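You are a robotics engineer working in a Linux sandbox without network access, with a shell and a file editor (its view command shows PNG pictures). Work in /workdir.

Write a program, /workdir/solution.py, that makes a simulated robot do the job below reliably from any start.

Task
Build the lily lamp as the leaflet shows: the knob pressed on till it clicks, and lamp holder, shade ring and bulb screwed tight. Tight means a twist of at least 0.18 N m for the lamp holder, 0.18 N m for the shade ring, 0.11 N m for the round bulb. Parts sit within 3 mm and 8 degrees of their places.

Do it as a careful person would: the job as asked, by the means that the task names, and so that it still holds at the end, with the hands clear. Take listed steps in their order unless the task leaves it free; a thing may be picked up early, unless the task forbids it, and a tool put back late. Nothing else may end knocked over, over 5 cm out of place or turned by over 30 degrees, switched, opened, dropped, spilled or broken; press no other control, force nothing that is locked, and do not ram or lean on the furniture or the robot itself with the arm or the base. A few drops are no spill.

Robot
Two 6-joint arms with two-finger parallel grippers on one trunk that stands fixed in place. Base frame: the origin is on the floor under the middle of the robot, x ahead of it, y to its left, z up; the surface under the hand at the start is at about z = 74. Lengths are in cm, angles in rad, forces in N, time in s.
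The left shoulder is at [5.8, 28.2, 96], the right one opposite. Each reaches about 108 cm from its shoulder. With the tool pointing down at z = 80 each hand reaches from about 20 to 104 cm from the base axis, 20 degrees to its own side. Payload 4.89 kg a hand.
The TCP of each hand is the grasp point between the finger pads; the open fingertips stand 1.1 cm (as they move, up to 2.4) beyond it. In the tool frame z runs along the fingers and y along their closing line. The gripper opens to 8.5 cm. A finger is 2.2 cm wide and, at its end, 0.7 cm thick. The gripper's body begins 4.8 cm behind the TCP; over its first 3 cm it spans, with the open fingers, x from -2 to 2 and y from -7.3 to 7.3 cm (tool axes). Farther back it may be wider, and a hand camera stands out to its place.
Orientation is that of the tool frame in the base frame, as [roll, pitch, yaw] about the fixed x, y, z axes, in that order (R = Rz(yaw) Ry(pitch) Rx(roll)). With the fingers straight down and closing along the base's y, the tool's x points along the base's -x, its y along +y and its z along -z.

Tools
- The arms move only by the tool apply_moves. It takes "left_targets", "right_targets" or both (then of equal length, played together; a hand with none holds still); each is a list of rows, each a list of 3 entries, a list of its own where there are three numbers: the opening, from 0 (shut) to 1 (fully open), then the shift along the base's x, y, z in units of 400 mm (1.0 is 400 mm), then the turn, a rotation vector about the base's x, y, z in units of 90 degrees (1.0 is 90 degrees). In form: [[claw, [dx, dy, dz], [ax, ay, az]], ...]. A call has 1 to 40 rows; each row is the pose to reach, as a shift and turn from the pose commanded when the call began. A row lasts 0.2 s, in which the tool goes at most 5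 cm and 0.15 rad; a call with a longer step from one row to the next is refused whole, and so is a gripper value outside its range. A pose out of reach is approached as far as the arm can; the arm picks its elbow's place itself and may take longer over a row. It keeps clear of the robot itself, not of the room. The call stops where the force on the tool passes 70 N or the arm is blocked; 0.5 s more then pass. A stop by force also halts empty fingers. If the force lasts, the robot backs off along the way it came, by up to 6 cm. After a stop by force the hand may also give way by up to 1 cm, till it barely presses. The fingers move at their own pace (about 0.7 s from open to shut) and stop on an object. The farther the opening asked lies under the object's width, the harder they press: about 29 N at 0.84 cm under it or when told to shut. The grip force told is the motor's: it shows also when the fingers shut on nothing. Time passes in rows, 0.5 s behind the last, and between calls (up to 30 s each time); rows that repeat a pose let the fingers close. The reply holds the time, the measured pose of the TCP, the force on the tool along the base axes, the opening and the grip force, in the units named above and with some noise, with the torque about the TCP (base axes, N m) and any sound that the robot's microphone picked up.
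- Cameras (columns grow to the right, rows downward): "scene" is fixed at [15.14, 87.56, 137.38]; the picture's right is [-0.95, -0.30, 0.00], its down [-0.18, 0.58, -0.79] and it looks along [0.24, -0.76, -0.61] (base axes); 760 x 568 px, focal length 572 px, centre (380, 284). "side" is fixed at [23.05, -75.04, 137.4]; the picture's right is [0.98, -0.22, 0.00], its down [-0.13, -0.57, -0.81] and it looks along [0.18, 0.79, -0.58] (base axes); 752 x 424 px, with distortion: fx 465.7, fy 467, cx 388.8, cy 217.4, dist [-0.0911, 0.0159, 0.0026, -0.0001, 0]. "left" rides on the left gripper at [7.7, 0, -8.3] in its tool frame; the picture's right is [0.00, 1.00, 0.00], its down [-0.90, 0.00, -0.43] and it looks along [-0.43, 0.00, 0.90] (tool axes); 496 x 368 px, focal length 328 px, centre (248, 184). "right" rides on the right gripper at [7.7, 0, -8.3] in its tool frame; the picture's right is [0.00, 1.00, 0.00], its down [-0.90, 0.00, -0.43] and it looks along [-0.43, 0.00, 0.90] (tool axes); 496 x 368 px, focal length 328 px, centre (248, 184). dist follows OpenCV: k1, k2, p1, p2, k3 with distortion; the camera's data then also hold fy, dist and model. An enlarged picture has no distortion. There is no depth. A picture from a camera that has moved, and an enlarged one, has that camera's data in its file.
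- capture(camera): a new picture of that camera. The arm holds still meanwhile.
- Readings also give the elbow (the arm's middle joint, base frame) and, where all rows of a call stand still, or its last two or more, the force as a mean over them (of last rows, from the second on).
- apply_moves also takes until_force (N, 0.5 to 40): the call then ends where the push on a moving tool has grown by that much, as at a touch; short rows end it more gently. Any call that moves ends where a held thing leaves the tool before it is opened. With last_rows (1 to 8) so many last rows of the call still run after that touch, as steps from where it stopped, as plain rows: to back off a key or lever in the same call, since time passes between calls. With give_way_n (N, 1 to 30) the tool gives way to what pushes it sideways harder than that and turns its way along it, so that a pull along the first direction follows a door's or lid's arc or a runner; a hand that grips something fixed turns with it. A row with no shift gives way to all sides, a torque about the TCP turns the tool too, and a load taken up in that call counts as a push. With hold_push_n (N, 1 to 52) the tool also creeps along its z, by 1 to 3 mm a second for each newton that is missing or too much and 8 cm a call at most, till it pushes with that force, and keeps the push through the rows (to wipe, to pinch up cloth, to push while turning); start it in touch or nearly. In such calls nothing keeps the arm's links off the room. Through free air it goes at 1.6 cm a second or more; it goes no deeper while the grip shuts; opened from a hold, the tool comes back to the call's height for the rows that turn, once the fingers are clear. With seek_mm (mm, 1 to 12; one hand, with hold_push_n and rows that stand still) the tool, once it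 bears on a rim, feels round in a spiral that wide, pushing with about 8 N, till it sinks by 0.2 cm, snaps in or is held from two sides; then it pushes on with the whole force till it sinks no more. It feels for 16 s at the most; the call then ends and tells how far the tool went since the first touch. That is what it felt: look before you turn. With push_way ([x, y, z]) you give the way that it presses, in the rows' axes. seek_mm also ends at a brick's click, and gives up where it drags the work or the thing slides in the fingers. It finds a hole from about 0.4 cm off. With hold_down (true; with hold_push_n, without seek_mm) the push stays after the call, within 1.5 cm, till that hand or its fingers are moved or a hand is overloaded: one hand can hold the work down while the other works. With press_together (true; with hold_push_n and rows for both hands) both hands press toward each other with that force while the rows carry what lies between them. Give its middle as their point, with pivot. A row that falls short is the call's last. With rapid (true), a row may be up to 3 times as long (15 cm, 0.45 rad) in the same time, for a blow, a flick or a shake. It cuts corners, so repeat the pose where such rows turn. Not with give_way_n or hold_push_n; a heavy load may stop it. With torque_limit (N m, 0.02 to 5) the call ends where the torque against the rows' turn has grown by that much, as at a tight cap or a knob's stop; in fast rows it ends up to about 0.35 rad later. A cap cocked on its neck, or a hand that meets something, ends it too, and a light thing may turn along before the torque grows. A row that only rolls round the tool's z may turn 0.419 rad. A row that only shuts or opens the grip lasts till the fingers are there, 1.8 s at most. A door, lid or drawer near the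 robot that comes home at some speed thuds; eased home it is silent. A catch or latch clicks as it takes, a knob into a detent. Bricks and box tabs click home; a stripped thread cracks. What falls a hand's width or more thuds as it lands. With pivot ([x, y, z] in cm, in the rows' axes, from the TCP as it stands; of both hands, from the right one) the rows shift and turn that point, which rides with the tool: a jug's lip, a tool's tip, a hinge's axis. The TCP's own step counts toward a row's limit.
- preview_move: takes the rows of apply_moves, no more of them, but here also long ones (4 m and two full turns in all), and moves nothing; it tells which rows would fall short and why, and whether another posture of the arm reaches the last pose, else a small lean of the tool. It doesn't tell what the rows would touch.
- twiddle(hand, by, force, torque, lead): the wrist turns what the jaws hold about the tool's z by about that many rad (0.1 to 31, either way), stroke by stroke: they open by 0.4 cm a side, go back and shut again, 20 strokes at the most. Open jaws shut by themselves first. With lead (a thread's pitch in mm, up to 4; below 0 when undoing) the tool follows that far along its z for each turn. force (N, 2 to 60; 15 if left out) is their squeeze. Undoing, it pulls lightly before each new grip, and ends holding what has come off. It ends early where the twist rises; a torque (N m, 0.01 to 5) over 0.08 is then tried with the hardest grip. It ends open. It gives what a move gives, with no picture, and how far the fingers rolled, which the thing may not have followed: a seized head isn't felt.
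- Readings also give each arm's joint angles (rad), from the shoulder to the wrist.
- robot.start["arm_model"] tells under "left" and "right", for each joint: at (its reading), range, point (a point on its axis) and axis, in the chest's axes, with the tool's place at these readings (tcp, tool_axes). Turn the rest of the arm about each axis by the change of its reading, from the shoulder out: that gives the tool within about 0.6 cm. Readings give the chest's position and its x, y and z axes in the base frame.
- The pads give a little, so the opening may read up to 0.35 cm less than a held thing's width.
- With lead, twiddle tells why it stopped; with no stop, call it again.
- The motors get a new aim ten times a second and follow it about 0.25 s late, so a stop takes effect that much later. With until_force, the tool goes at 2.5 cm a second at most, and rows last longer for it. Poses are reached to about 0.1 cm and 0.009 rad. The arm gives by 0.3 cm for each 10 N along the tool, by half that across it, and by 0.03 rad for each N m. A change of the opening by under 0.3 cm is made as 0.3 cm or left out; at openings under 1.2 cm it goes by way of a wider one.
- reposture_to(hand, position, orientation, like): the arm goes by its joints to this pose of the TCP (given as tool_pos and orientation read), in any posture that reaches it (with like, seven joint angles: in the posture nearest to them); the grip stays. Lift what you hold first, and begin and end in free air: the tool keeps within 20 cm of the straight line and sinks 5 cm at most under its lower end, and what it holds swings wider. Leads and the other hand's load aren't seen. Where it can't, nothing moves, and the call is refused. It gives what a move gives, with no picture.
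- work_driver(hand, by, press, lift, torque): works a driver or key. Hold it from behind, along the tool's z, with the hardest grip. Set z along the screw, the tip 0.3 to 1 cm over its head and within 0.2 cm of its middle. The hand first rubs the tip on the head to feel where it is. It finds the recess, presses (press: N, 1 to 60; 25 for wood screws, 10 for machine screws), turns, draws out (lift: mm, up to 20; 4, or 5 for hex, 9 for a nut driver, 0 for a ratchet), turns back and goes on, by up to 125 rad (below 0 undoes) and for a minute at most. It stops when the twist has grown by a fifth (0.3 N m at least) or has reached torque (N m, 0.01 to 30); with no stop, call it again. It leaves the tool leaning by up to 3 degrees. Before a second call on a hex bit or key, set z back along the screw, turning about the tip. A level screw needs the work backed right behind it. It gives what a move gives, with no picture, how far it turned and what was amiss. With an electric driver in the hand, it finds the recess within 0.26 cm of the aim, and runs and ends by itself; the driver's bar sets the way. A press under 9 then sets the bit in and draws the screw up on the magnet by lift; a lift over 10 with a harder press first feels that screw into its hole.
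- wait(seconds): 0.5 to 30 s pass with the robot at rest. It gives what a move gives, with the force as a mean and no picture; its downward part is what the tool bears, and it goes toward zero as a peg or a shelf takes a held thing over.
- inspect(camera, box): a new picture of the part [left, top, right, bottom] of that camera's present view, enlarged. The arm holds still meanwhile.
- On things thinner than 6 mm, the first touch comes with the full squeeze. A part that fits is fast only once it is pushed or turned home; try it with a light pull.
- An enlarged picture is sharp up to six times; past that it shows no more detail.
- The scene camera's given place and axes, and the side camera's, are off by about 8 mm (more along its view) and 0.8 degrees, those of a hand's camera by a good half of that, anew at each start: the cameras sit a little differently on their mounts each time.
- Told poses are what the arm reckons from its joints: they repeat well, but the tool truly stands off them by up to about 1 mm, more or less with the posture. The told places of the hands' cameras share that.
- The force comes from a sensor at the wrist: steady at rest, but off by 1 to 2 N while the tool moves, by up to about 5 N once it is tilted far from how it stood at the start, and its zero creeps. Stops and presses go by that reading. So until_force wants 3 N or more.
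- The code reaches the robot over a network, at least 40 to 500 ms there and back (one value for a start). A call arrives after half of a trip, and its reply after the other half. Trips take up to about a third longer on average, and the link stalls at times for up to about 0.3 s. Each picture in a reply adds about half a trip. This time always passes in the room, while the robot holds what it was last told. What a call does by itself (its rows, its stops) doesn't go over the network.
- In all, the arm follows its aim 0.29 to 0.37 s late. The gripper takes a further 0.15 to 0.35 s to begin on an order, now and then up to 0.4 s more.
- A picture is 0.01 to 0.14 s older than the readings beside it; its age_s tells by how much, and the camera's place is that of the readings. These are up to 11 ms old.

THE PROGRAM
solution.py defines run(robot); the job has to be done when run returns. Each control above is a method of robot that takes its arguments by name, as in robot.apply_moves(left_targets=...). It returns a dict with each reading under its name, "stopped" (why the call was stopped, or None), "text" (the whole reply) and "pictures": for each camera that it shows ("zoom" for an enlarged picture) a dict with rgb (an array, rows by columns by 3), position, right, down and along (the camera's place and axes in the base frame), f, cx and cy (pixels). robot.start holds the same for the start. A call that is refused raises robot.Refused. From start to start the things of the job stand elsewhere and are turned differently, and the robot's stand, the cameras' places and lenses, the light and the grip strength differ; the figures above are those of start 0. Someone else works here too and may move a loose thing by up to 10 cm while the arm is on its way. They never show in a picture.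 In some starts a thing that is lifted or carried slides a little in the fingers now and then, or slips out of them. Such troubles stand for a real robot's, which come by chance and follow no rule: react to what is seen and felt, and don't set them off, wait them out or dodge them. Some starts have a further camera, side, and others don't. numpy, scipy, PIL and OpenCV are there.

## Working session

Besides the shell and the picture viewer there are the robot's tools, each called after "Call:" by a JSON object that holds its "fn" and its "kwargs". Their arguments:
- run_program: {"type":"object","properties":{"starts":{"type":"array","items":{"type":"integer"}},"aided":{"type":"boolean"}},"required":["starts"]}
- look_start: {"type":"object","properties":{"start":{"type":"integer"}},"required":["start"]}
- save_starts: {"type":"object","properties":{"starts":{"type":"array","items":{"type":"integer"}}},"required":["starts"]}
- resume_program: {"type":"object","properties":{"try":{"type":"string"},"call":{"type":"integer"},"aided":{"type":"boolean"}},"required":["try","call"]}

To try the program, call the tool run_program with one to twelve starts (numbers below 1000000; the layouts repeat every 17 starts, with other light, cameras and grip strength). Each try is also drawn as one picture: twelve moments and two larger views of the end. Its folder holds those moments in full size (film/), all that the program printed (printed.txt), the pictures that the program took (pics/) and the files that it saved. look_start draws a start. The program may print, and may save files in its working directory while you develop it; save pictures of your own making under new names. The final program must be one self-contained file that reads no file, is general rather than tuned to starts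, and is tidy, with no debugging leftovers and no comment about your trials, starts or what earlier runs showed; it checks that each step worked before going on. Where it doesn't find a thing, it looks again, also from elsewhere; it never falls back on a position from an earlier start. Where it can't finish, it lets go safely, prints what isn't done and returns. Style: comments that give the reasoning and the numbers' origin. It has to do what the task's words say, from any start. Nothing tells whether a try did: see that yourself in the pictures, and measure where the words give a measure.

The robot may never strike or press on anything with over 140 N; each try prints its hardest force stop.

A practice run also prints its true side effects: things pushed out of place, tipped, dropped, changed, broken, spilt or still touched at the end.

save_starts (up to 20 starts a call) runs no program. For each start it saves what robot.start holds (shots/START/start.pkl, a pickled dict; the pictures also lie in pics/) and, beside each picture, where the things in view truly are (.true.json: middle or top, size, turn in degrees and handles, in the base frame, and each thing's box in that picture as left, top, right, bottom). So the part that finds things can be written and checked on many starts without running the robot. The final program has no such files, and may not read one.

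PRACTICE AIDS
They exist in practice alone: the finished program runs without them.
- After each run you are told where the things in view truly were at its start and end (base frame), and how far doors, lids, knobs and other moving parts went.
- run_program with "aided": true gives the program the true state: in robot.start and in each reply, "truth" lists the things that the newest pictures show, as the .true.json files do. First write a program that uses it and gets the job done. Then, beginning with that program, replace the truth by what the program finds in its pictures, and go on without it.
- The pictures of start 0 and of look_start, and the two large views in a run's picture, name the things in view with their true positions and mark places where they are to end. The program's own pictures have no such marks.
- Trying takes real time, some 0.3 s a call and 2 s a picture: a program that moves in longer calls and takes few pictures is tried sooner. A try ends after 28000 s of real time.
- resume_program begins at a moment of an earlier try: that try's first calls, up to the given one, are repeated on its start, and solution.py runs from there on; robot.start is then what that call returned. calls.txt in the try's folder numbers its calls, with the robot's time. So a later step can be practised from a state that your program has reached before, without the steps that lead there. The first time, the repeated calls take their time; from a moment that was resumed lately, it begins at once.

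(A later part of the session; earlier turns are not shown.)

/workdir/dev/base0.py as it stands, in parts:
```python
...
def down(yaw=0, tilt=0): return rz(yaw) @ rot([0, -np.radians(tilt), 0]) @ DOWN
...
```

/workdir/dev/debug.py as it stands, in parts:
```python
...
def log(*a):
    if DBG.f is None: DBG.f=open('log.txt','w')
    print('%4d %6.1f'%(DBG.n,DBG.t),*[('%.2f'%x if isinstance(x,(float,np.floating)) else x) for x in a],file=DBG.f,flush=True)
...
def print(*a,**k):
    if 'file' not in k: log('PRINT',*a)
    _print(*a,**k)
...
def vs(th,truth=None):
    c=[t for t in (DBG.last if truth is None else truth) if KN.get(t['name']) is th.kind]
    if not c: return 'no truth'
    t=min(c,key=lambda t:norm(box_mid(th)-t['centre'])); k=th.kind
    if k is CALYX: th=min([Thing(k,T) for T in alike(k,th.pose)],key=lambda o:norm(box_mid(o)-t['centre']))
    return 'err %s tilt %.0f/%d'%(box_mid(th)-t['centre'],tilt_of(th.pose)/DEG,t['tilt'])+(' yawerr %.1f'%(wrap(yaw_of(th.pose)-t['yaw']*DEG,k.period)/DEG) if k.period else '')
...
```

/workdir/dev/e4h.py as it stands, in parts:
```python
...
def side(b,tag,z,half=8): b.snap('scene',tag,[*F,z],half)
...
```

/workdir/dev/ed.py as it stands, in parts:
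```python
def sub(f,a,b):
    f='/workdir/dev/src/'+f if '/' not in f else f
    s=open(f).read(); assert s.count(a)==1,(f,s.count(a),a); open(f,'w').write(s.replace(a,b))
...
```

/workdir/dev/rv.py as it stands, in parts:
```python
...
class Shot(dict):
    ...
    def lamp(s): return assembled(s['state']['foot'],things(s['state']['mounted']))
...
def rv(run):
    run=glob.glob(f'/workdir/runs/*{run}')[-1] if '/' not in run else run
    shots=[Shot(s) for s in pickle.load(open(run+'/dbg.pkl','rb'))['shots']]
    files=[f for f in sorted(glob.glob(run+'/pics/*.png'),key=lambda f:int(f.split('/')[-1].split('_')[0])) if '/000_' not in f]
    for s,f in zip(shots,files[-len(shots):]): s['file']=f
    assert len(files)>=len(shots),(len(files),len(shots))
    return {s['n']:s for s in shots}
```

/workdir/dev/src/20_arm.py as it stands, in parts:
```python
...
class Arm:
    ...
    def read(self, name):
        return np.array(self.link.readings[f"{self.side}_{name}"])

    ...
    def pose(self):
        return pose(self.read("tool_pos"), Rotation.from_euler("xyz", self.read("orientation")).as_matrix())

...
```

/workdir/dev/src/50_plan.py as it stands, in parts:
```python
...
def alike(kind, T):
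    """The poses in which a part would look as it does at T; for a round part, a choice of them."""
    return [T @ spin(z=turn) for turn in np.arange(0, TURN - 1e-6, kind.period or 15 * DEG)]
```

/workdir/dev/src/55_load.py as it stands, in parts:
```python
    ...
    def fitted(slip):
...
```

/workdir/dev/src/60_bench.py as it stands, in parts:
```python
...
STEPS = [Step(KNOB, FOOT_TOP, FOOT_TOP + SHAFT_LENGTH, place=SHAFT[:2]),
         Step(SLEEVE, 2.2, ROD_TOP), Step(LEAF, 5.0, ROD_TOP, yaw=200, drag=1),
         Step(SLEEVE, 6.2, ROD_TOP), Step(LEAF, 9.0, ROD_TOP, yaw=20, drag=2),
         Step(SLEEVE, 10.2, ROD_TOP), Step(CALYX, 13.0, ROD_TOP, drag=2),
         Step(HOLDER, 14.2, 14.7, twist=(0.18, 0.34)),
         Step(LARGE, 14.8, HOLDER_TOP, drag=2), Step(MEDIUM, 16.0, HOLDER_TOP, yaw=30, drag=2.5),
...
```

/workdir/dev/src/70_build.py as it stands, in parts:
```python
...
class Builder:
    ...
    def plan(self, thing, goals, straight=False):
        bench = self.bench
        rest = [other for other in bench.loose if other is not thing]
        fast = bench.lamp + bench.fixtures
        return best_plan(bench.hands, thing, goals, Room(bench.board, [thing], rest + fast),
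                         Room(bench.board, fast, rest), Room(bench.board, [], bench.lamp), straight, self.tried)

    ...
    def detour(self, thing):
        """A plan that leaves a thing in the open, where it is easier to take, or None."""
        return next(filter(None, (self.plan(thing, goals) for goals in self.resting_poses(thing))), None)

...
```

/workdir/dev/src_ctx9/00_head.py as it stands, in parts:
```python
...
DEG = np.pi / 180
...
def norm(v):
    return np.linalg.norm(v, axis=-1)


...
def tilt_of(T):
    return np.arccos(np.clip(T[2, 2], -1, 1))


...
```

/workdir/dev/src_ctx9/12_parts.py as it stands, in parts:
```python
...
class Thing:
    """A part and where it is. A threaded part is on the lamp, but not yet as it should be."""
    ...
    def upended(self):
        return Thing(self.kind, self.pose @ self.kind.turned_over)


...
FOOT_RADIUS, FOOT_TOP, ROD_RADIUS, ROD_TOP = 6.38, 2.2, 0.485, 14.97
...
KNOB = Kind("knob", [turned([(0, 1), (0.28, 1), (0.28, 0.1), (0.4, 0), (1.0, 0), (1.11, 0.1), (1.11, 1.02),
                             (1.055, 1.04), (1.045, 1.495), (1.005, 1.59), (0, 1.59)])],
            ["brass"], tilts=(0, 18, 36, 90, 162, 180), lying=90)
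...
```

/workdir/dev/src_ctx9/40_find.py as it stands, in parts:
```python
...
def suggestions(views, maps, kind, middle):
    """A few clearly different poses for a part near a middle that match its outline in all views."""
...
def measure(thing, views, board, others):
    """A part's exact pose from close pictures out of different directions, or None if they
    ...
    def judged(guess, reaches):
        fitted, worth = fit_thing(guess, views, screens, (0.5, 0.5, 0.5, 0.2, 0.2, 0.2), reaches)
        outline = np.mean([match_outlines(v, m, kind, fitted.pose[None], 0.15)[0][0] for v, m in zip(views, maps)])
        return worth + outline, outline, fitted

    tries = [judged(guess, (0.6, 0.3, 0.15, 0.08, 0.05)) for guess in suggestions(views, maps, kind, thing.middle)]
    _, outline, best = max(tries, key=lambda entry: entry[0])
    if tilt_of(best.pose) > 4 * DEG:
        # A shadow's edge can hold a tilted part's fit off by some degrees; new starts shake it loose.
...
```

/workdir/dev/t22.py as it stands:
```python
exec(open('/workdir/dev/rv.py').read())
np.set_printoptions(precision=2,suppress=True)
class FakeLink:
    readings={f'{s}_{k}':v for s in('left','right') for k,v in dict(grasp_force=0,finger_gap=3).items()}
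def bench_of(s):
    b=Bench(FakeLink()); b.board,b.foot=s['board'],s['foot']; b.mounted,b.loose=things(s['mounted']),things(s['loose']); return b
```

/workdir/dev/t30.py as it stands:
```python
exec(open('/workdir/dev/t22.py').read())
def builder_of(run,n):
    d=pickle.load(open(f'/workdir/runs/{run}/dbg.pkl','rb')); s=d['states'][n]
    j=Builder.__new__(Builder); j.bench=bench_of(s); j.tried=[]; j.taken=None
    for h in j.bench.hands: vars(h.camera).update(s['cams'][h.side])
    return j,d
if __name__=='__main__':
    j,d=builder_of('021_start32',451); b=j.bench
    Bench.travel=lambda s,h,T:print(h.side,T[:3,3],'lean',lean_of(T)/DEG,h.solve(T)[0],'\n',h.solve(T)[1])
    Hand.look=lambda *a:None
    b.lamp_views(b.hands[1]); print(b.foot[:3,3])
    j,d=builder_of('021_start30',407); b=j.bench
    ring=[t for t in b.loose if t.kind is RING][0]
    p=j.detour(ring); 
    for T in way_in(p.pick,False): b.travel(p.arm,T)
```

```bash
cd /workdir; export OMP_NUM_THREADS=1; python - <<'E'
exec(open('/workdir/dev/ed.py').read())
sub('40_find.py','''        return worth + outline, outline, fitted

    tries = [judged(guess, (0.6, 0.3, 0.15, 0.08, 0.05)) for guess in suggestions(views, maps, kind, thing.middle)]
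    _, outline, best = max(tries, key=lambda entry: entry[0])
''','''        # Only its bore tells that the knob is upside down. Taking it to be so costs about 0.19
        # of worth where the bore isn't there, but also 0.03 where it is.
        return worth + outline + 0.09 * (kind is KNOB and tilt_of(fitted.pose) > 135 * DEG), outline, fitted

    starts = suggestions(views, maps, kind, thing.middle)
    starts += [guess.upended() for guess in starts[:1] if kind is KNOB]
    tries = [judged(guess, (0.6, 0.3, 0.15, 0.08, 0.05)) for guess in starts]
    _, outline, best = max(tries, key=lambda entry: entry[0])
''')
E
cat > dev/t70.py <<'E'
exec(open('/workdir/dev/rv.py').read())
np.set_printoptions(precision=2,suppress=True)
import re
out=[]
for run in sorted(glob.glob('/workdir/runs/03[257]_*')):
    S=rv(run)
    for l in open(run+'/log.txt'):
        m=re.match(r'\s*(\d+) .*examine knob \[(.*?)\] -> \[(.*?)\] tilt (\d+)',l)
        if not m: continue
        n=int(m.group(1)); ns=[k for k in S if k<=n][-2:]; mid=np.array(m.group(2).split(),float)
        views=[S[k].view for k in ns]; s=S[ns[0]]
        on_foot=int(norm((mid-s.lamp[0].pose[:3,3])[:2])<FOOT_RADIUS)
        others=s.lamp[on_foot:]+s.fixtures+[t for t in s.loose if norm(t.middle-mid)>2]
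        r=measure(Thing(KNOB,pose(mid-KNOB.shape.middle)),views,s.board,others)
        out.append(vs(r,S[ns[1]]['truth']).split('tilt')[-1] if r else 'None')
print(' '.join(out))
E
python dev/t70.py & python dev/dry.py 200 208 > /tmp/dry_a.txt 2>&1; wait; cut -c1-220 /tmp/dry_a.txt
```

```text
 0/0  0/0  0/0  0/0  0/0  0/0  0/0  0/0  0/0  90/90  0/0  0/0  31/29  0/0  0/0  0/0  0/0  0/0  0/0  0/0  0/0  0/0  179/180  180/180  179/180  179/180  0/0  0/0  0/0  0/0  0/0
200 [44.  7.] -90 ok ['aside sleeve 90', 'aside shade ring 0'] 35s
201 [49.   5.4] -90 ok ['aside sleeve 90'] 33s
202 [44.   4.3] -90 ok ['aside sleeve 90', 'aside sleeve 90'] 36s
203 [49.   3.1] -90 ok ['aside sleeve 90', 'aside sleeve 90'] 36s
204 [59.   8.7] -90 ok ['aside sleeve 90'] 27s
205 [54.   1.7] -90 ok ['aside knob 90', "rows out 1 over -0.43 left ['put_on', 'take']", "rows out 1 over -0.43 left ['mount', 'put_on']"] 31s
206 [54.   3.7] -90 ok [] 36s
207 [44.   4.9] -90 ok ['aside sleeve 90', 'aside sleeve 90', 'aside sleeve 90', 'aside sleeve 90'] 46s
```

```bash
cd /workdir; export OMP_NUM_THREADS=1; cat dev/dry.py | cut -c1-220 | head -70; (python dev/dry.py 0 9 > /tmp/dry_a.txt 2>&1 &) ; python dev/dry.py 9 17 > /tmp/dry_b.txt 2>&1; sleep 40; cut -c1-220 /tmp/dry_a.txt /tmp/dry_b.txt
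```

```text
# kinematic dry run on random layouts: python dev/dry.py FIRST LAST
import sys,glob,time,traceback
for f in sorted(glob.glob('/workdir/dev/src/*.py')): exec(compile(open(f).read(),f,'exec'))
np.set_printoptions(precision=1,suppress=True)
class FL:
    readings={f'{s}_{k}':v for s in('left','right') for k,v in dict(grasp_force=0,finger_gap=3).items()}; clicked=False
notes=[]
Arm.pose=property(lambda s:s.T); Arm.gap=property(lambda s:s.g); Arm.roll=property(lambda s:s.roll_at(s.T)); Arm.g=3.0
def play(s,path,**k):
    bad=[T for T in path if not s.reaches(T)]
    if bad:
        q=[s.solve(T) for T in bad]
        over=max(9 if x is None else np.max(np.maximum(JOINT_LOW-x[0],x[0]-JOINT_HIGH)) for x in q)
        fr=[f.name for f in traceback.extract_stack()[-6:-1] if f.name not in('follow','go','cross','travel')]
        notes.append('rows out %d over %.2f %s %s'%(len(bad),over,s.side,fr[-2:]))
    s.T=path[-1]
Arm.play=play
def set_fingers(s,o): s.opening=o; s.g=o if o else s.g-PLAY
Arm.set_fingers=set_fingers
Hand.look=lambda s,*a:View.__new__(type('V',(View,),dict(camera=s.camera,tool=s.T)))
fit_thing=lambda t,*a:(t,1.0); colour_share=lambda *a:1; fit_load=lambda p,*a:(p,1.0); measure=lambda g,*a:g
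fit_lamp=lambda v,f,*a:(f,np.ones(99) if v else np.ones(0)); calibrate=lambda v,f,r:(f,1.0); find_lamp_yaw=lambda v,b,f,m:f
Bench.find_threaded=lambda b,v,*a:b.coming[0] if v else None
def lower(j,h,goal,depth=0):
    h.go(raised(goal@inverse(h.load.pose),h.pose[2,3])); h.go(goal@inverse(h.load.pose),0.5); return True
Builder.lower=lower; Arm.feel=lambda *a:True; Builder.tighten=lambda *a:0.5
Arm.twist=lambda s,a:setattr(s,'T',s.T@spin(z=a))
def stroke(j,h,c): j.turn_about(h,c,STROKE-h.roll); return True
Builder.stroke=stroke
_ma=Builder.move_aside
def ma(j,p): notes.append('aside '+p.thing.kind.name+('' if p.thing.kind is BULB else ' %d'%round(tilt_of(p.goal)/DEG))); _ma(j,p)
Builder.move_aside=ma
def layout(seed):
    rng=np.random.default_rng(seed); j=Builder.__new__(Builder); j.link=FL(); j.tried=[]; b=j.bench=Bench(j.link)
    for h in b.hands: h.T=h.home
    c=np.array([rng.choice([44,44,49,49,54,59,64,74]),rng.uniform(-1,11),BOARD_LEVEL])
    b.board=upright(c-[3,0,0],rng.uniform(-1,1)*DEG); b.foot=upright(c,-90*DEG if rng.random()<0.7 else rng.uniform(0,TURN)); b.sighted_by=b.hands[0]
    R={LARGE:(2,2,31,32),CALYX:(7.5,7.5,13,13),MEDIUM:(2,4,-22,-17),SMALL:(-14,4,-44,-34),LEAF:(-22,-12,8,45),SLEEVE:(-24,-2,-19,43),HOLDER:(-21,-3,-19,16),RING:(-23,-10,-35,15),BULB:(-22,7,-38,9),KNOB:(-23,-6,-31,23)}
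    for k in (LARGE,CALYX,MEDIUM,SMALL,LEAF,LEAF,HOLDER,BULB,RING,SLEEVE,SLEEVE,SLEEVE,KNOB):
        tree=cKDTree(np.vstack([t.cloud(0.6)[:,:2] for t in b.lamp+b.fixtures+b.loose]))
        for _ in range(500):
            p=c+[rng.uniform(*R[k][:2]),rng.uniform(*R[k][2:]),0]
            tilt=k.lying if k is BULB or (k is SLEEVE and rng.random()<0.25) or (k in(KNOB,HOLDER) and rng.random()<0.05) else 0
            yw=rng.uniform(0,TURN)
            if k is SLEEVE and tilt: p[0]=c[0]-3-rng.uniform(19.2,20.8); yw=np.pi+rng.uniform(-.3,.3)
            ax=rot((0,0,yw))@rot((0,tilt,0)); t=resting(k,ax,p,BOARD_LEVEL); pts=t.cloud(0.6)
            low=pts[pts[:,2]<pts[:,2].min()+0.15]; lv=np.unique(ground_level(b.board,low))
            if len(lv)>1 or (lv[0]<BOARD_LEVEL and ground_level(b.board,pts[pts[:,2]<pts[:,2].min()+1]).max()>TABLE_LEVEL): continue
            if tree.query(pts[:,:2])[0].min()>(0.3 if k in(MEDIUM,CALYX,LARGE) else 1.5): b.loose.append(resting(k,ax,p,lv[0])); break
        else: return None
    return j
if __name__=='__main__':
  for seed in range(int(sys.argv[1]),int(sys.argv[2])):
    j=layout(seed); t=time.time(); notes.clear()
    if j is None: continue
    b=j.bench; res='ok'
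    try:
        for th in list(b.loose):
            if b.examine(th,b.loose,b.loose) is None: notes.append('NOVIEW '+th.kind.name)
        for st in STEPS:
            j.link.clicked=False; j.mount(st)
        j.step_back()
    except Setback as e:
        k=STEPS[min(12,len(b.mounted))].kind; res='FAIL step %d %s %s'%(len(b.mounted)+1,e,[(x.middle-b.foot[:3,3],round(tilt_of(x.pose)/DEG)) for x in b.loose if x.kind is k])
    print(seed,b.foot[:2,3],round(yaw_of(b.foot)/DEG),res,[n for n in notes if n!='aside bulb'],'%.0fs'%(time.time()-t),flush=True)
0 [64.   2.2] -90 ok [] 34s
1 [49.  10.4] 112 ok [] 31s
2 [64.   2.6] -90 ok [] 29s
3 [64.   1.8] -90 ok [] 28s
4 [59.   5.1] -90 ok [] 32s
5 [59.   8.7] -90 ok ['aside sleeve 90', 'aside sleeve 90'] 36s
6 [49.   3.1] -90 ok ['aside sleeve 90', 'aside sleeve 90', 'aside sleeve 90'] 39s
7 [74.   9.8] -90 ok ['aside lamp holder 0'] 29s
8 [59.  10.8] -47 ok [] 35s
9 [49.   2.4] -102 ok ['aside shade ring 0'] 36s
10 [64.   1.5] -90 ok [] 27s
11 [44.  5.] -90 ok ["rows out 1 over -0.89 right ['put_on', 'take']", "rows out 1 over -0.89 right ['mount', 'put_on']", 'aside sleeve 90'] 36s
12 [54.  10.4] -90 ok ['aside sleeve 90', 'aside sleeve 90'] 35s
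13 [74.   9.3] -90 ok [] 34s
14 [44.   3.3] -129 ok ['aside knob 90', 'aside sleeve 90', 'aside shade ring 0'] 37s
15 [74.   8.8] -90 ok [] 39s
16 [54.   4.2] -90 ok ['aside sleeve 90', 'aside sleeve 90'] 34s
```

```bash
cd /workdir; export OMP_NUM_THREADS=1; cat > dev/t71.py <<'E'
import sys,time,re
src=open('/workdir/dev/t30.py').read().split("if __name__")[0]; exec(src)
for run in sorted(glob.glob('/workdir/runs/'+sys.argv[1])):
    out=[]
    for l in open(run+'/log.txt'):
        m=re.match(r'\s*(\d+) .*== mount (\d+) ',l)
        if m and int(m.group(2))>=7:
            j,d=builder_of(run.split('/')[-1],int(m.group(1))); b=j.bench; step=STEPS[int(m.group(2))]
            th=[t for t in b.loose if t.kind is step.kind][0]
            p=j.plan(th,alike(step.kind,b.foot@step.seat),bool(step.twist)); tag=''
            if not p: p=j.detour(th); tag='*'
            out.append('%s%s:%s'%(tag,step.kind.name[:4],p and '%s%.1f'%(p.arm.side[0],p.cost)))
    print(run[-7:],' '.join(out),flush=True)
E
python dev/t71.py '035_*' > /tmp/a.txt & python dev/t71.py '037_*'; wait; cat /tmp/a.txt
```

```text
start84 lamp:r0.4 larg:l0.6 medi:r0.4 smal:r0.4 shad:l0.7 *bulb:l1.5 bulb:r0.3
start85 lamp:l0.4 larg:l0.6 medi:r0.4 smal:r0.4 shad:l0.3 *bulb:r2.7
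start86 lamp:l0.4 larg:l0.6 medi:r0.6 smal:r0.6 shad:l0.3 *bulb:r1.6
start87 lamp:l0.4 larg:l0.6 medi:r0.6 smal:r0.4 *shad:l1.1 *bulb:r1.6
start88 
start89 lamp:l0.4 larg:l0.6 medi:r0.4 smal:r0.4 shad:r0.3 *bulb:r1.6
start90 lamp:l0.5 larg:l0.6 medi:r0.4 smal:r0.4 *shad:l0.8 *bulb:l2.0
start91 lamp:l0.6 larg:l0.6 medi:r0.6 smal:r0.6 shad:l0.5 *bulb:r1.6
start95 lamp:r0.4 larg:l0.6 medi:r0.4 smal:r0.4 shad:l0.6 *bulb:l2.5
start99 lamp:r0.6 larg:l0.6 medi:r0.4 smal:r0.4 shad:l0.6 *bulb:r1.6
start76 lamp:r0.4 larg:l0.6 medi:r0.4 smal:r0.4 *shad:r0.5 *bulb:l1.7
start77 lamp:l0.4 larg:l0.6 medi:r0.4 smal:r0.4 shad:l0.3 *bulb:r1.8
start78 
start79 lamp:r0.4 larg:l0.6 medi:r0.4 smal:r0.4 *shad:r0.5 *bulb:r2.0
start80 lamp:l0.4 larg:l0.6 medi:r0.4 smal:r0.5 *shad:r0.9 *bulb:l2.5
start81 lamp:r0.4 larg:l0.6 medi:r0.4 smal:r0.4 *shad:r0.9 *bulb:r2.0
start82 lamp:r0.6 larg:l0.6 medi:r0.4 smal:r0.4 shad:l0.6 *bulb:r1.6
start83 lamp:r0.6 larg:l0.6 *larg:None medi:r0.4 smal:r0.4 *shad:l1.0 *bulb:r1.6
```

```bash
cd /workdir; for r in 85 95; do grep -B17 "PRINT Step 3" runs/037_start$r/log.txt | cut -c1-200; done; for r in 86 87; do grep -B4 "PRINT Step" runs/037_start$r/log.txt | cut -c1-200; grep -A24 "PRINT Step" runs/037_start$r/log.txt | grep "examine \(sleeve\|leaf\)" | cut -c1-160;  done
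```

```text
 176  494.2     fit_lamp n 727 worth 0.70
 176  494.2   sight left moved [0.04 0.01] 0.00 err [-0.    0.03  0.  ] tilt 0/0 yawerr 0.1
 176  494.2   take leaf left [29.79 48.4  75.8 ] lean 35 40 cost 2.08
 179  502.6     fit take worth 0.83 shift [-0.03  0.03 -0.  ] turn [ 0.   -0.   -0.14]
 179  502.6     colour 0.90
 182  514.7   took gap 2.40
 187  531.1     fit_load worth 0.71
 187  531.1   load moved [-0.03  0.02 -0.02] [-0.14  0.69 -0.18] old err [0.04 0.01 0.06] tilt 0/1 yawerr 0.1 new err [0.01 0.03 0.01] tilt 1/1 yawerr 0.2
 188  531.1     fit_lamp n 46 worth 0.75
 188  531.1   aim moved [0. 0.] 0.00 err [-0.    0.03  0.  ] tilt 0/0 yawerr 0.1
 190  535.8     feel False [-2.48  3.5   0.4 ] bottom [-0.03  0.01 15.45] F [-0.7 -1.8 -0.4] 
 191  539.3     feel False [-1.18  3.5   0.1 ] bottom [-0.03  0.03 14.23] F [-0.6 -2.   0.1] 
 192  544.7     feel False [-8.73 10.    0.4 ] bottom [-0.01  0.04  5.54] F [-1.3 -1.8 -0.4] 
 193  547.0     feel True [-1.24  4.    0.1 ] bottom [0.01 0.04 5.17] F [-1.1 -1.7  0.5] 
 199  560.5     fit find_threaded worth 0.78 shift [-0.29 -0.16 -0.03] turn [-0.29  0.61  5.32]
 199  560.5     colour 0.98
 199  560.5   threaded err [-0.05  0.05 -0.03] tilt 1/0 yawerr 0.4
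 199  560.5 PRINT Step 3: the leaf doesn't sit right.
 174  454.6     fit take worth 0.85 shift [-0.01 -0.01  0.  ] turn [ 0.01  0.   -0.07]
 174  454.6     colour 0.90
 177  466.4   took gap 2.40
 182  480.8     fit_load worth 0.77
 182  480.8   load moved [-0.02  0.   -0.02] [ 0.23 -0.1  -0.18] old err [0.04 0.   0.07] tilt 0/0 yawerr 0.0 new err [ 0.03 -0.03  0.07] tilt 0/0 yawerr 0.3
 183  480.8     fit_lamp n 61 worth 0.84
 183  480.8   aim moved [ 0.02 -0.  ] 0.00 err [-0.04 -0.01  0.  ] tilt 0/0 yawerr 0.1
 185  485.5     feel False [-2.46  3.5   0.4 ] bottom [-0.03 -0.04 15.52] F [-0.3  0.4  1.5] 
 186  488.5     feel True [-1.25  3.5   0.1 ] bottom [ 0.   -0.   14.72] F [0.3 0.5 1.1] 
 187  501.2     seek None [4] bottom [-0.01  0.04  7.08] F [-0.2  0.1  1.6] : [[1.0, 0.0, 0.0], [0.0, 1.0, 0.0], [0.0, 0.0, 1.0]]
 191  511.5     fit_load worth 0.79
 191  511.5   load moved [-0.06  0.01 -0.05] [ 2.54 -0.33 -4.44] old err [ 0.28  0.1  -0.01] tilt 0/1 yawerr -4.7 new err [-0.02 -0.11 -0.02] tilt 0/1 yawerr 0.4
 192  514.3     feel False [-1.6 10.   0.4] bottom [ 0.03 -0.04  5.5 ] F [0.3 0.1 1.3] 
 193  516.6     feel True [-1.2  4.   0.1] bottom [ 0.04 -0.02  4.96] F [0.  0.5 1.5] 
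 199  527.5     fit find_threaded worth 0.79 shift [-0.33 -0.13 -0.01] turn [-0.42  0.38  5.08]
 199  527.5     colour 0.97
 199  527.5   threaded err [-0.03  0.03 -0.01] tilt 1/0 yawerr 0.1
 199  527.5 PRINT Step 3: the leaf doesn't sit right.
 135  326.9 == mount 1 sleeve
 135  326.9   take sleeve left [54.49 14.45 76.29] lean 30 30 cost 1.69
 138  338.2     fit take worth 0.85 shift [0.   0.02 0.  ] turn [-0.01  0.   -0.12]
 138  338.2     colour 0.60
 140  347.3 PRINT Step 2: the hand touched something on its way to the sleeve.
 162  406.6 examine leaf [58.29 49.41 75.7 ] -> [58.12 49.64 74.78] tilt 35 err [ 0.05 -0.03  0.02] tilt 35/35 yawerr 4.5
 170  421.3 examine sleeve [50.68 33.58 75.39] -> [50.54 33.65 75.09] tilt 90 err [-0.06 -0.05 -0.01] tilt 90/90
 174  428.2 examine sleeve [63.89 31.68 76.27] -> [63.83 31.82 76.29] tilt 0 err [ 0.03 -0.08 -0.01] tilt 0/0
 178  434.5 examine leaf [57.17 25.23 76.11] -> [57.16 25.33 76.15] tilt 0 err [-0.06 -0.06 -0.  ] tilt 0/0 yawerr 0.2
 190  458.7 examine sleeve [57.06 12.29 76.28] -> [57.08 12.15 76.29] tilt 0 err [-0.02 -0.05 -0.01] tilt 0/0
 222  631.4 == mount 4 leaf
 222  631.4   take leaf left [24.69 48.11 76.15] lean 30 30 cost 3.26
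 225  641.0     fit take worth 0.80 shift [-0.1   0.02  0.  ] turn [ 0.    0.   -0.08]
 225  641.0     colour 0.91
 229  654.9 PRINT Step 5: the fingers didn't get the leaf.
```

```bash
cd /workdir; ls; ls dev; wc -l dev/src/*.py
```

```text
dev
pics
runs
shots
solution.py
start0
v
base0.py
cal0.py
debug.py
drag.py
dry.py
e1.py
e2.py
e3.py
e4.py
e4h.py
e5.py
e6.py
e7.py
ed.py
fit.pkl
fit2.pkl
fit3_calyx.pkl
fit3_large.pkl
fit3_leaf.pkl
fit3_medium.pkl
fit3_small.pkl
kin0.py
last_ex.py
leafdrag.py
leaflet.py
lib.py
mk.py
mont.py
mounts.pkl
moved.py
off.py
partfit.py
partfit2.py
partfit3.py
rv.py
shapefit.py
shapes0.py
showdata.py
slips.py
src
src_ctx4
src_ctx5
src_ctx6
src_ctx7
src_ctx8
src_ctx9
summ.py
t22.py
t30.py
t31.py
t32.py
t33.py
t34.py
t35.py
t36.py
t40.py
t41.py
t42.py
t43.py
t44.py
t45.py
t46.py
t47.py
t50.py
t51.py
t52.py
t53.py
t54.py
t55.py
t56.py
t57.py
t60.py
t61.py
t62.py
t63.py
t64.py
t65.py
t66.py
t67.py
t68.py
t69.py
t70.py
t71.py
t_measure.py
vis.py
x1.py
x1h.py
x2.py
x40.py
x_drop.py
x_knob.py
x_seek.py
x_stop5.py
x_stopn.py
yaws.py
   110 dev/src/00_head.py
    86 dev/src/10_shapes.py
   111 dev/src/12_parts.py
    44 dev/src/15_hand.py
   226 dev/src/20_arm.py
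   216 dev/src/30_edges.py
   246 dev/src/40_find.py
    82 dev/src/45_lamp.py
   235 dev/src/50_plan.py
    52 dev/src/55_load.py
   346 dev/src/60_bench.py
   458 dev/src/70_build.py
  2212 total
```

```bash
cd /workdir; python dev/mk.py; awk 'length>120' dev/src/*.py; cat dev/src/00_head.py dev/src/10_shapes.py dev/src/12_parts.py dev/src/15_hand.py
```

```text
"""Builds the lily lamp of the leaflet with two arms and their hand cameras.

Every part has a measured shape model. The hand cameras find the parts by fitting
these models to the edges in their pictures; a planner then picks a hand and a grip
that can both take a part and bring it home without touching anything else. What the
hand holds is measured again before it goes onto the lamp, and each step is checked
by feel and in a picture before the next begins.

Lengths are in cm, angles in rad, forces in N. A pose is a 4 x 4 matrix.
"""
import contextlib
import functools
import itertools

import cv2
import numpy as np
from scipy.spatial import cKDTree
from scipy.spatial.transform import Rotation

UP = np.array([0.0, 0.0, 1.0])
DEG = np.pi / 180
TURN = 2 * np.pi


class Setback(Exception):
    """A step went wrong in a way that a new look and a new try may mend."""


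class OutOfReach(Setback):
    """An arm can't get to a pose; it has touched nothing."""


# Pictures that show nothing of what they should can leave a fit without data; numpy then raises a ValueError.
MISHAPS = Setback, ValueError


# --------------------------------------------------------------------------- poses

def rot(vector):
    """Rotation matrix of a rotation vector."""
    return cv2.Rodrigues(np.asarray(vector, float))[0]


def rotvec(matrix):
    return Rotation.from_matrix(matrix[:3, :3]).as_rotvec()


def pose(place=(0, 0, 0), axes=None):
    T = np.eye(4)
    T[:3, 3] = place
    if axes is not None:
        T[:3, :3] = axes
    return T


def shift(x=0.0, y=0.0, z=0.0):
    return pose((x, y, z))


def spin(x=0.0, y=0.0, z=0.0):
    return pose(axes=rot((x, y, z)))


def inverse(T):
    return pose(-T[:3, :3].T @ T[:3, 3], T[:3, :3].T)


def carry(T, points):
    """Points given in the frame T, told in the frame that T itself is given in."""
    return np.asarray(points, float) @ T[:3, :3].T + T[:3, 3]


def norm(v):
    return np.linalg.norm(v, axis=-1)


def unit(v):
    return v / np.maximum(norm(v), 1e-9)[..., None]


def wrap(angle, period=TURN):
    return (angle + period / 2) % period - period / 2


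def between(a, b):
    """The shortest rotation vector that takes direction a to direction b."""
    axis = np.cross(a, b)
    return unit(axis) * np.arctan2(norm(axis), a @ b)


def tilt_of(T):
    return np.arccos(np.clip(T[2, 2], -1, 1))


def yaw_of(T):
    """The turn about the upright that is left when the tilt is taken out."""
    return np.arctan2(T[1, 0] - T[0, 1], T[0, 0] + T[1, 1])


def upright(place, yaw=0.0):
    return pose(place, rot((0, 0, yaw)))


def raised(T, height):
    return shift(z=max(0.0, height - T[2, 3])) @ T


# The tool with its fingers straight down and closing along y; its camera is towards -x.
FINGERS_DOWN = spin(y=np.pi)


# -------------------------------------------------------------------------- shapes

class Shape:
    """A mesh of four-cornered faces, made of grids of points (rows x columns x 3)."""

    def __init__(self, grids):
        points, faces = [], []
        for grid in grids:
            index = sum(map(len, points)) + np.arange(grid.shape[0] * grid.shape[1]).reshape(grid.shape[:2])
            faces.append(np.stack([index[:-1, :-1], index[:-1, 1:], index[1:, 1:], index[1:, :-1]], -1).reshape(-1, 4))
            points.append(grid.reshape(-1, 3))
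        self.points, merged = np.unique(np.round(np.vstack(points), 5) + 0.0, axis=0, return_inverse=True)
        self.faces = merged.ravel()[np.vstack(faces)]
        self.corners = self.points[self.faces]
        self.normals = unit(np.cross(self.corners[:, 2] - self.corners[:, 0], self.corners[:, 3] - self.corners[:, 1]))
        self.triangles = np.vstack([self.corners[:, :3], self.corners[:, [0, 2, 3]]])
        self.middle = (self.points.min(0) + self.points.max(0)) / 2
        self.radius = norm(self.points - self.middle).max()
        sides = {}
        for number, face in enumerate(self.faces):
            for a, b in zip(face, np.roll(face, 1)):
                if a != b:
                    sides.setdefault((min(a, b), max(a, b)), []).append(number)
        self.edges = np.array(list(sides))
        self.beside = np.array([(faces[0], faces[-1]) for faces in sides.values()])
        bend = (self.normals[self.beside[:, 0]] * self.normals[self.beside[:, 1]]).sum(1)
        # Free rims and creases of over 35 degrees show from any side; other edges only as outline.
        self.sharp = (self.beside[:, 0] == self.beside[:, 1]) | (bend < np.cos(35 * DEG))
        self.clouds = {}

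    def cloud(self, spacing):
        """Points all over the surface, about so far apart."""
        if spacing not in self.clouds:
            patches = []
            for a, b, c, d in self.corners:
                u, v = (np.linspace(0, 1, int(length / spacing * 1.4) + 2)
                        for length in (max(norm(b - a), norm(c - d)), max(norm(d - a), norm(c - b))))
                near, far = a + u[:, None] * (b - a), d + u[:, None] * (c - d)
                patches.append((near + v[:, None, None] * (far - near)).reshape(-1, 3))
            points = np.vstack(patches)
            self.clouds[spacing] = points[np.unique(np.round(points / spacing), axis=0, return_index=True)[1]]
        return self.clouds[spacing]

    def lines(self, eye, spacing):
        """Points, with their directions, on the edges that an eye at this place may see."""
        facing = ((self.corners[:, 0] - eye) * self.normals).sum(1) > 0
        edges = self.edges[self.sharp | (facing[self.beside[:, 0]] != facing[self.beside[:, 1]])]
        start, way = self.points[edges[:, 0]], self.points[edges[:, 1]] - self.points[edges[:, 0]]
        ends = np.cumsum(norm(way))
        at = np.arange(spacing / 2, ends[-1], spacing)
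        which = np.searchsorted(ends, at)
        share = 1 - (ends[which] - at) / norm(way)[which]
        return start[which] + share[:, None] * way[which], unit(way[which])


def turned(profile, place=(0, 0, 0), sides=32):
    """The grid of a body of revolution with this profile of (radius, height)."""
    radius, height = np.array(profile, float).T[:, :, None]
    angle = np.linspace(0, TURN, sides + 1)
    return np.stack([radius * np.cos(angle), radius * np.sin(angle), height + 0 * angle], -1) + place


def tube(radius, height, bore, mouth):
    """The grid of a hub or sleeve, whose bore is chamfered out to mouth at both ends."""
    cut = mouth - bore
    return turned([(mouth, 0), (radius, 0), (radius, height), (mouth, height),
                   (bore, height - cut), (bore, cut), (mouth, 0)])


def petals(count, rows):
    """Grids of petals; a row is the distance from the axis, the half width there, and
    the heights of the rim and of the midrib."""
    reach, width, rim, rib = np.array(rows, float).T[:, :, None]
    across = np.linspace(-1, 1, 5)
    grid = np.stack([reach + 0 * across, width * across, rib + (rim - rib) * across ** 2], -1)
    return [carry(spin(z=TURN * i / count), grid) for i in range(count)]


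def block(low, high):
    """The grids of a box."""
    (x0, y0, z0), (x1, y1, z1) = low, high
    ring = [(x0, y0), (x1, y0), (x1, y1), (x0, y1), (x0, y0)]
    return [np.array([[(x, y, z) for x, y in ring] for z in (z0, z1)], float)] + [
        np.array([[(x, y, z) for x in (x0, x1)] for y in (y0, y1)], float) for z in (z0, z1)]


# --------------------------------------------------------------------------- parts

class Kind:
    """What is known of a kind of part. Its frame has the origin in the middle of its
    underside, z along its axis and x along a petal."""

    def __init__(self, name, grids, paints, period=0.0, reversible=False, painted=(0, np.inf),
                 tilts=(0, 18, 36, 144, 162, 180), lying=0):
        self.name, self.shape = name, Shape(grids)
        self.paints, self.painted = paints, painted     # its materials, and between which heights
        self.tilts = np.array(tilts) * DEG              # how it can rest, the usual way first
        self.lying = lying * DEG        # its tilt when it lies on flat ground, if it can
        self.period = period            # the turn after which it looks the same; 0 if it is round
        self.reversible = reversible    # whether it looks the same either way up
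        self.height = grids[0][..., 2].max()            # of its body or hub
        self.turned_over = shift(z=self.height) @ spin(x=np.pi)

    def coloured(self, spacing):
        """Points all over the surface that has the part's own colour."""
        cloud = self.shape.cloud(round(spacing, 2))
        return cloud[(cloud[:, 2] >= self.painted[0]) & (cloud[:, 2] <= self.painted[1])]


class Thing:
    """A part and where it is. A threaded part is on the lamp, but not yet as it should be."""

    def __init__(self, kind, T, threaded=False):
        self.kind, self.pose, self.threaded = kind, T, threaded

    @property
    def middle(self):
        return carry(self.pose, self.kind.shape.middle)

    @property
    def model(self):
        return self.kind.shape, self.pose

    def cloud(self, spacing=0.3):
        return carry(self.pose, self.kind.shape.cloud(spacing))

    def swivelled(self, turn):
        """The same part, turned about its middle by a rotation vector."""
        return Thing(self.kind, pose(self.middle, rot(turn)) @ pose(-self.middle) @ self.pose)

    def upended(self):
        return Thing(self.kind, self.pose @ self.kind.turned_over)


# All sizes were fitted to close pictures of the parts, to about 0.2 mm for the round bodies.
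FOOT_RADIUS, FOOT_TOP, ROD_RADIUS, ROD_TOP = 6.38, 2.2, 0.485, 14.97
SHAFT, SHAFT_LENGTH = np.array([3.4, -2.6, FOOT_TOP]), 1.0
GLOBE_HEIGHT, GLOBE_RADIUS = 4.61, 2.055
WHORL_HUB = tube(2.05, 1.17, 1.40, 1.50)

FOOT = Kind("lamp foot", [
    turned([(0, 0), (6.28, 0), (FOOT_RADIUS, 0.1)]
           + [(6.03 + 0.35 * np.cos(a), FOOT_TOP - 0.35 + 0.35 * np.sin(a)) for a in np.linspace(0, np.pi / 2, 5)]
           + [(0, FOOT_TOP)], sides=64),
    turned([(ROD_RADIUS, FOOT_TOP), (ROD_RADIUS, ROD_TOP - 0.1), (0.41, ROD_TOP), (0, ROD_TOP)], sides=16),
    turned([(0.265, 0), (0.265, SHAFT_LENGTH - 0.04), (0.25, SHAFT_LENGTH), (0, SHAFT_LENGTH)], SHAFT, 16)],
    ["olive"], TURN, painted=(0, FOOT_TOP), tilts=[0])
KNOB = Kind("knob", [turned([(0, 1), (0.28, 1), (0.28, 0.1), (0.4, 0), (1.0, 0), (1.11, 0.1), (1.11, 1.02),
                             (1.055, 1.04), (1.045, 1.495), (1.005, 1.59), (0, 1.59)])],
            ["brass"], tilts=(0, 18, 36, 90, 162, 180), lying=90)
SLEEVE = Kind("sleeve", [tube(1.09, 2.78, 0.533, 0.634)], ["dark green"],
              reversible=True, tilts=(0, 25, 65, 90), lying=90)
LEAF = Kind("leaf", [tube(1.185, 1.16, 0.52, 0.633)] + petals(1, [
    (1.08, 0.42, 0.26, 0.54), (1.57, 0.39, 0.47, 0.70), (2.06, 0.57, 0.68, 0.86), (2.71, 1.04, 0.99, 1.06),
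    (3.53, 1.61, 1.38, 1.32), (4.51, 2.08, 1.85, 1.62), (5.57, 2.26, 2.26, 1.90), (6.64, 2.06, 2.48, 2.09),
    (7.62, 1.58, 2.50, 2.17), (8.35, 1.03, 2.43, 2.17), (8.92, 0.47, 2.32, 2.15), (9.25, 0.03, 2.23, 2.23)]),
    ["green", "dark green"], TURN)
CALYX = Kind("calyx", [tube(1.29, 1.16, 0.53, 0.635)] + petals(5, [
    (1.19, 0.41, 0.12, 0.32), (1.44, 0.39, 0.15, 0.34), (1.69, 0.48, 0.19, 0.37), (2.03, 0.70, 0.24, 0.39),
    (2.45, 0.96, 0.30, 0.42), (2.95, 1.19, 0.38, 0.45), (3.49, 1.26, 0.44, 0.49), (4.04, 1.15, 0.49, 0.55),
    (4.54, 0.89, 0.52, 0.57), (4.92, 0.59, 0.55, 0.57), (5.21, 0.26, 0.56, 0.57), (5.38, 0.03, 0.57, 0.57)]),
    ["green", "dark green"], TURN / 5)
HOLDER = Kind("lamp holder", [turned([(0, 1), (0.45, 1), (0.45, 0.12), (0.57, 0), (2.09, 0), (2.09, 0.58),
                                      (1.36, 0.58), (1.36, 4.84), (1.30, 4.92), (0.82, 4.92), (0.72, 4.8),
                                      (0.72, 3.5), (0, 3.5)])], ["black"], tilts=(0, 18, 80, 100, 180), lying=100)
LARGE = Kind("large whorl", [WHORL_HUB] + petals(6, [
    (1.95, 0.56, 0.21, 0.31), (2.44, 0.52, 0.26, 0.31), (2.94, 0.73, 0.34, 0.34), (3.60, 1.35, 0.52, 0.39),
    (4.43, 2.21, 0.84, 0.52), (5.42, 2.93, 1.32, 0.76), (6.49, 3.20, 1.85, 1.16), (7.56, 2.99, 2.33, 1.70),
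    (8.55, 2.40, 2.77, 2.25), (9.30, 1.65, 3.11, 2.75), (9.88, 0.78, 3.40, 3.25), (10.21, 0.03, 3.60, 3.60)]),
    ["deep pink"], TURN / 6)
MEDIUM = Kind("medium whorl", [WHORL_HUB] + petals(6, [
    (1.95, 0.59, 0.25, 0.24), (2.35, 0.54, 0.25, 0.25), (2.75, 0.65, 0.29, 0.26), (3.29, 1.08, 0.41, 0.31),
    (3.96, 1.74, 0.68, 0.41), (4.76, 2.39, 1.14, 0.63), (5.63, 2.78, 1.75, 1.02), (6.50, 2.75, 2.39, 1.60),
    (7.30, 2.30, 3.01, 2.36), (7.90, 1.65, 3.53, 3.11), (8.37, 0.83, 3.96, 3.80), (8.64, 0.03, 4.25, 4.25)]),
    ["pale pink"], TURN / 6)
SMALL = Kind("small whorl", [WHORL_HUB] + petals(6, [
    (1.95, 0.59, 0.30, 0.23), (2.26, 0.54, 0.28, 0.24), (2.57, 0.59, 0.29, 0.25), (2.98, 0.79, 0.35, 0.28),
    (3.49, 1.24, 0.49, 0.33), (4.11, 1.77, 0.79, 0.45), (4.78, 2.20, 1.33, 0.70), (5.45, 2.43, 2.08, 1.20),
    (6.06, 2.23, 2.89, 1.99), (6.52, 1.70, 3.58, 2.87), (6.88, 0.94, 4.17, 3.72), (7.09, 0.03, 4.55, 4.55)]),
    ["white"], TURN / 6)
WHORLS = LARGE, MEDIUM, SMALL
RING = Kind("shade ring", [tube(2.08, 1.185, 1.417, 1.52)], ["black"], reversible=True, tilts=(0, 18, 36, 90), lying=90)
BULB = Kind("bulb", [turned([(0, 0), (0.39, 0), (0.67, 0.32), (0.67, 1.59), (0.91, 1.6), (0.965, 2.39), (1.353, 2.96)]
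                            + [(GLOBE_RADIUS * np.cos(a), GLOBE_HEIGHT + GLOBE_RADIUS * np.sin(a))
                               for a in np.linspace(-0.5, np.pi / 2, 10)])],
            ["cream"], painted=(1.6, np.inf), tilts=(71, 0, 57, 85), lying=71)

# The wooden board under the parts, with two pegs and a stand for the bulb. Its frame has
# the origin in the middle of its top. The heights were found by touch.
TABLE_LEVEL, BOARD_LEVEL = 74.0, 74.9
BOARD_HALF = np.array([17.5, 43.0])
BOARD = Shape(block((*-BOARD_HALF, TABLE_LEVEL - BOARD_LEVEL), (*BOARD_HALF, 0)))
STAND = Kind("bulb stand", [tube(1.6, 1.5, 0.75, 0.76)], ["wood"])
PEG = Kind("peg", [turned([(0.45, 0), (0.45, 1.5), (0, 1.5)], sides=12)], ["wood"])
STAND_PLACE = shift(-12.5, -25)
FIXTURES = [(STAND, STAND_PLACE), (PEG, shift(-13.5, 28.5)), (PEG, shift(-13.5, 40.5))]


# --------------------------------------------------------------------- the gripper

def tip_reach(gap):
    """How far the fingertips stand beyond the TCP; found by touching the board at these gaps."""
    return float(np.interp(gap, [0, 2.2, 3.2, 4.2, 5.5, 8.5], [2.40, 2.42, 2.33, 2.21, 2.0, 1.1]))


def finger_boxes(gap):
    """Boxes (low corner, high corner) round the fingers in the tool's frame, measured in
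    pictures of one hand taken by the other: pad, its backing, the joint and the links."""
    y, tip = gap / 2, tip_reach(gap)
    one = [((-1.1, y, tip - 3.75), (1.1, y + 0.66, tip)),
           ((-0.75, y + 0.6, tip - 3.8), (0.75, y + 1.32, tip - 0.65)),
           ((-1.4, y, tip - 5.5), (1.4, y + 2.9, tip - 3.75)),
           ((-1.9, 0.4 * y + 0.6, -5.5), (1.9, 0.7 * y + 4.2, tip - 5.4))]
    return one + [((x0, -y1, z0), (x1, -y0, z1)) for (x0, y0, z0), (x1, y1, z1) in one]


def body_boxes(gap):
    wide = 5.9 + 0.165 * gap
    return [((-2, -wide, -10.1), (2, wide, -4.8)),          # body
            ((-3.75, -3.75, -17), (3.75, 3.75, -10.1)),     # its round end
            ((-4.5, -4.5, -29), (4.5, 4.5, -17)),           # wrist
            ((-5.7, -1.5, -12), (-3.5, 1.5, -8.3)),         # connector
            ((3.5, -1.3, -12.5), (7, 1.3, -9)),             # camera's stalk
            ((6.6, -1.3, -11.3), (10, 1.3, -7.9))]          # camera


@functools.lru_cache(maxsize=64)
def hand_shape(gap, whole=False):
    """The fingers, or the whole hand, as a screen for a camera; a millimetre too large,
    so that their own edges aren't taken for those of a part."""
    return Shape([grid for low, high in finger_boxes(gap) + body_boxes(gap) * whole
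                  for grid in block(np.subtract(low, 0.1), np.add(high, 0.1))])


@functools.lru_cache(maxsize=64)
def hand_boxes(gap):
    """The middles and half sizes of boxes round the whole hand; the first four are the fingertips."""
    fingers = finger_boxes(gap)
    boxes = np.array(fingers[:2] + fingers[4:6] + fingers[2:4] + fingers[6:] + body_boxes(gap), np.float32)
    return boxes.mean(1), (boxes[:, 1] - boxes[:, 0]) / 2
```

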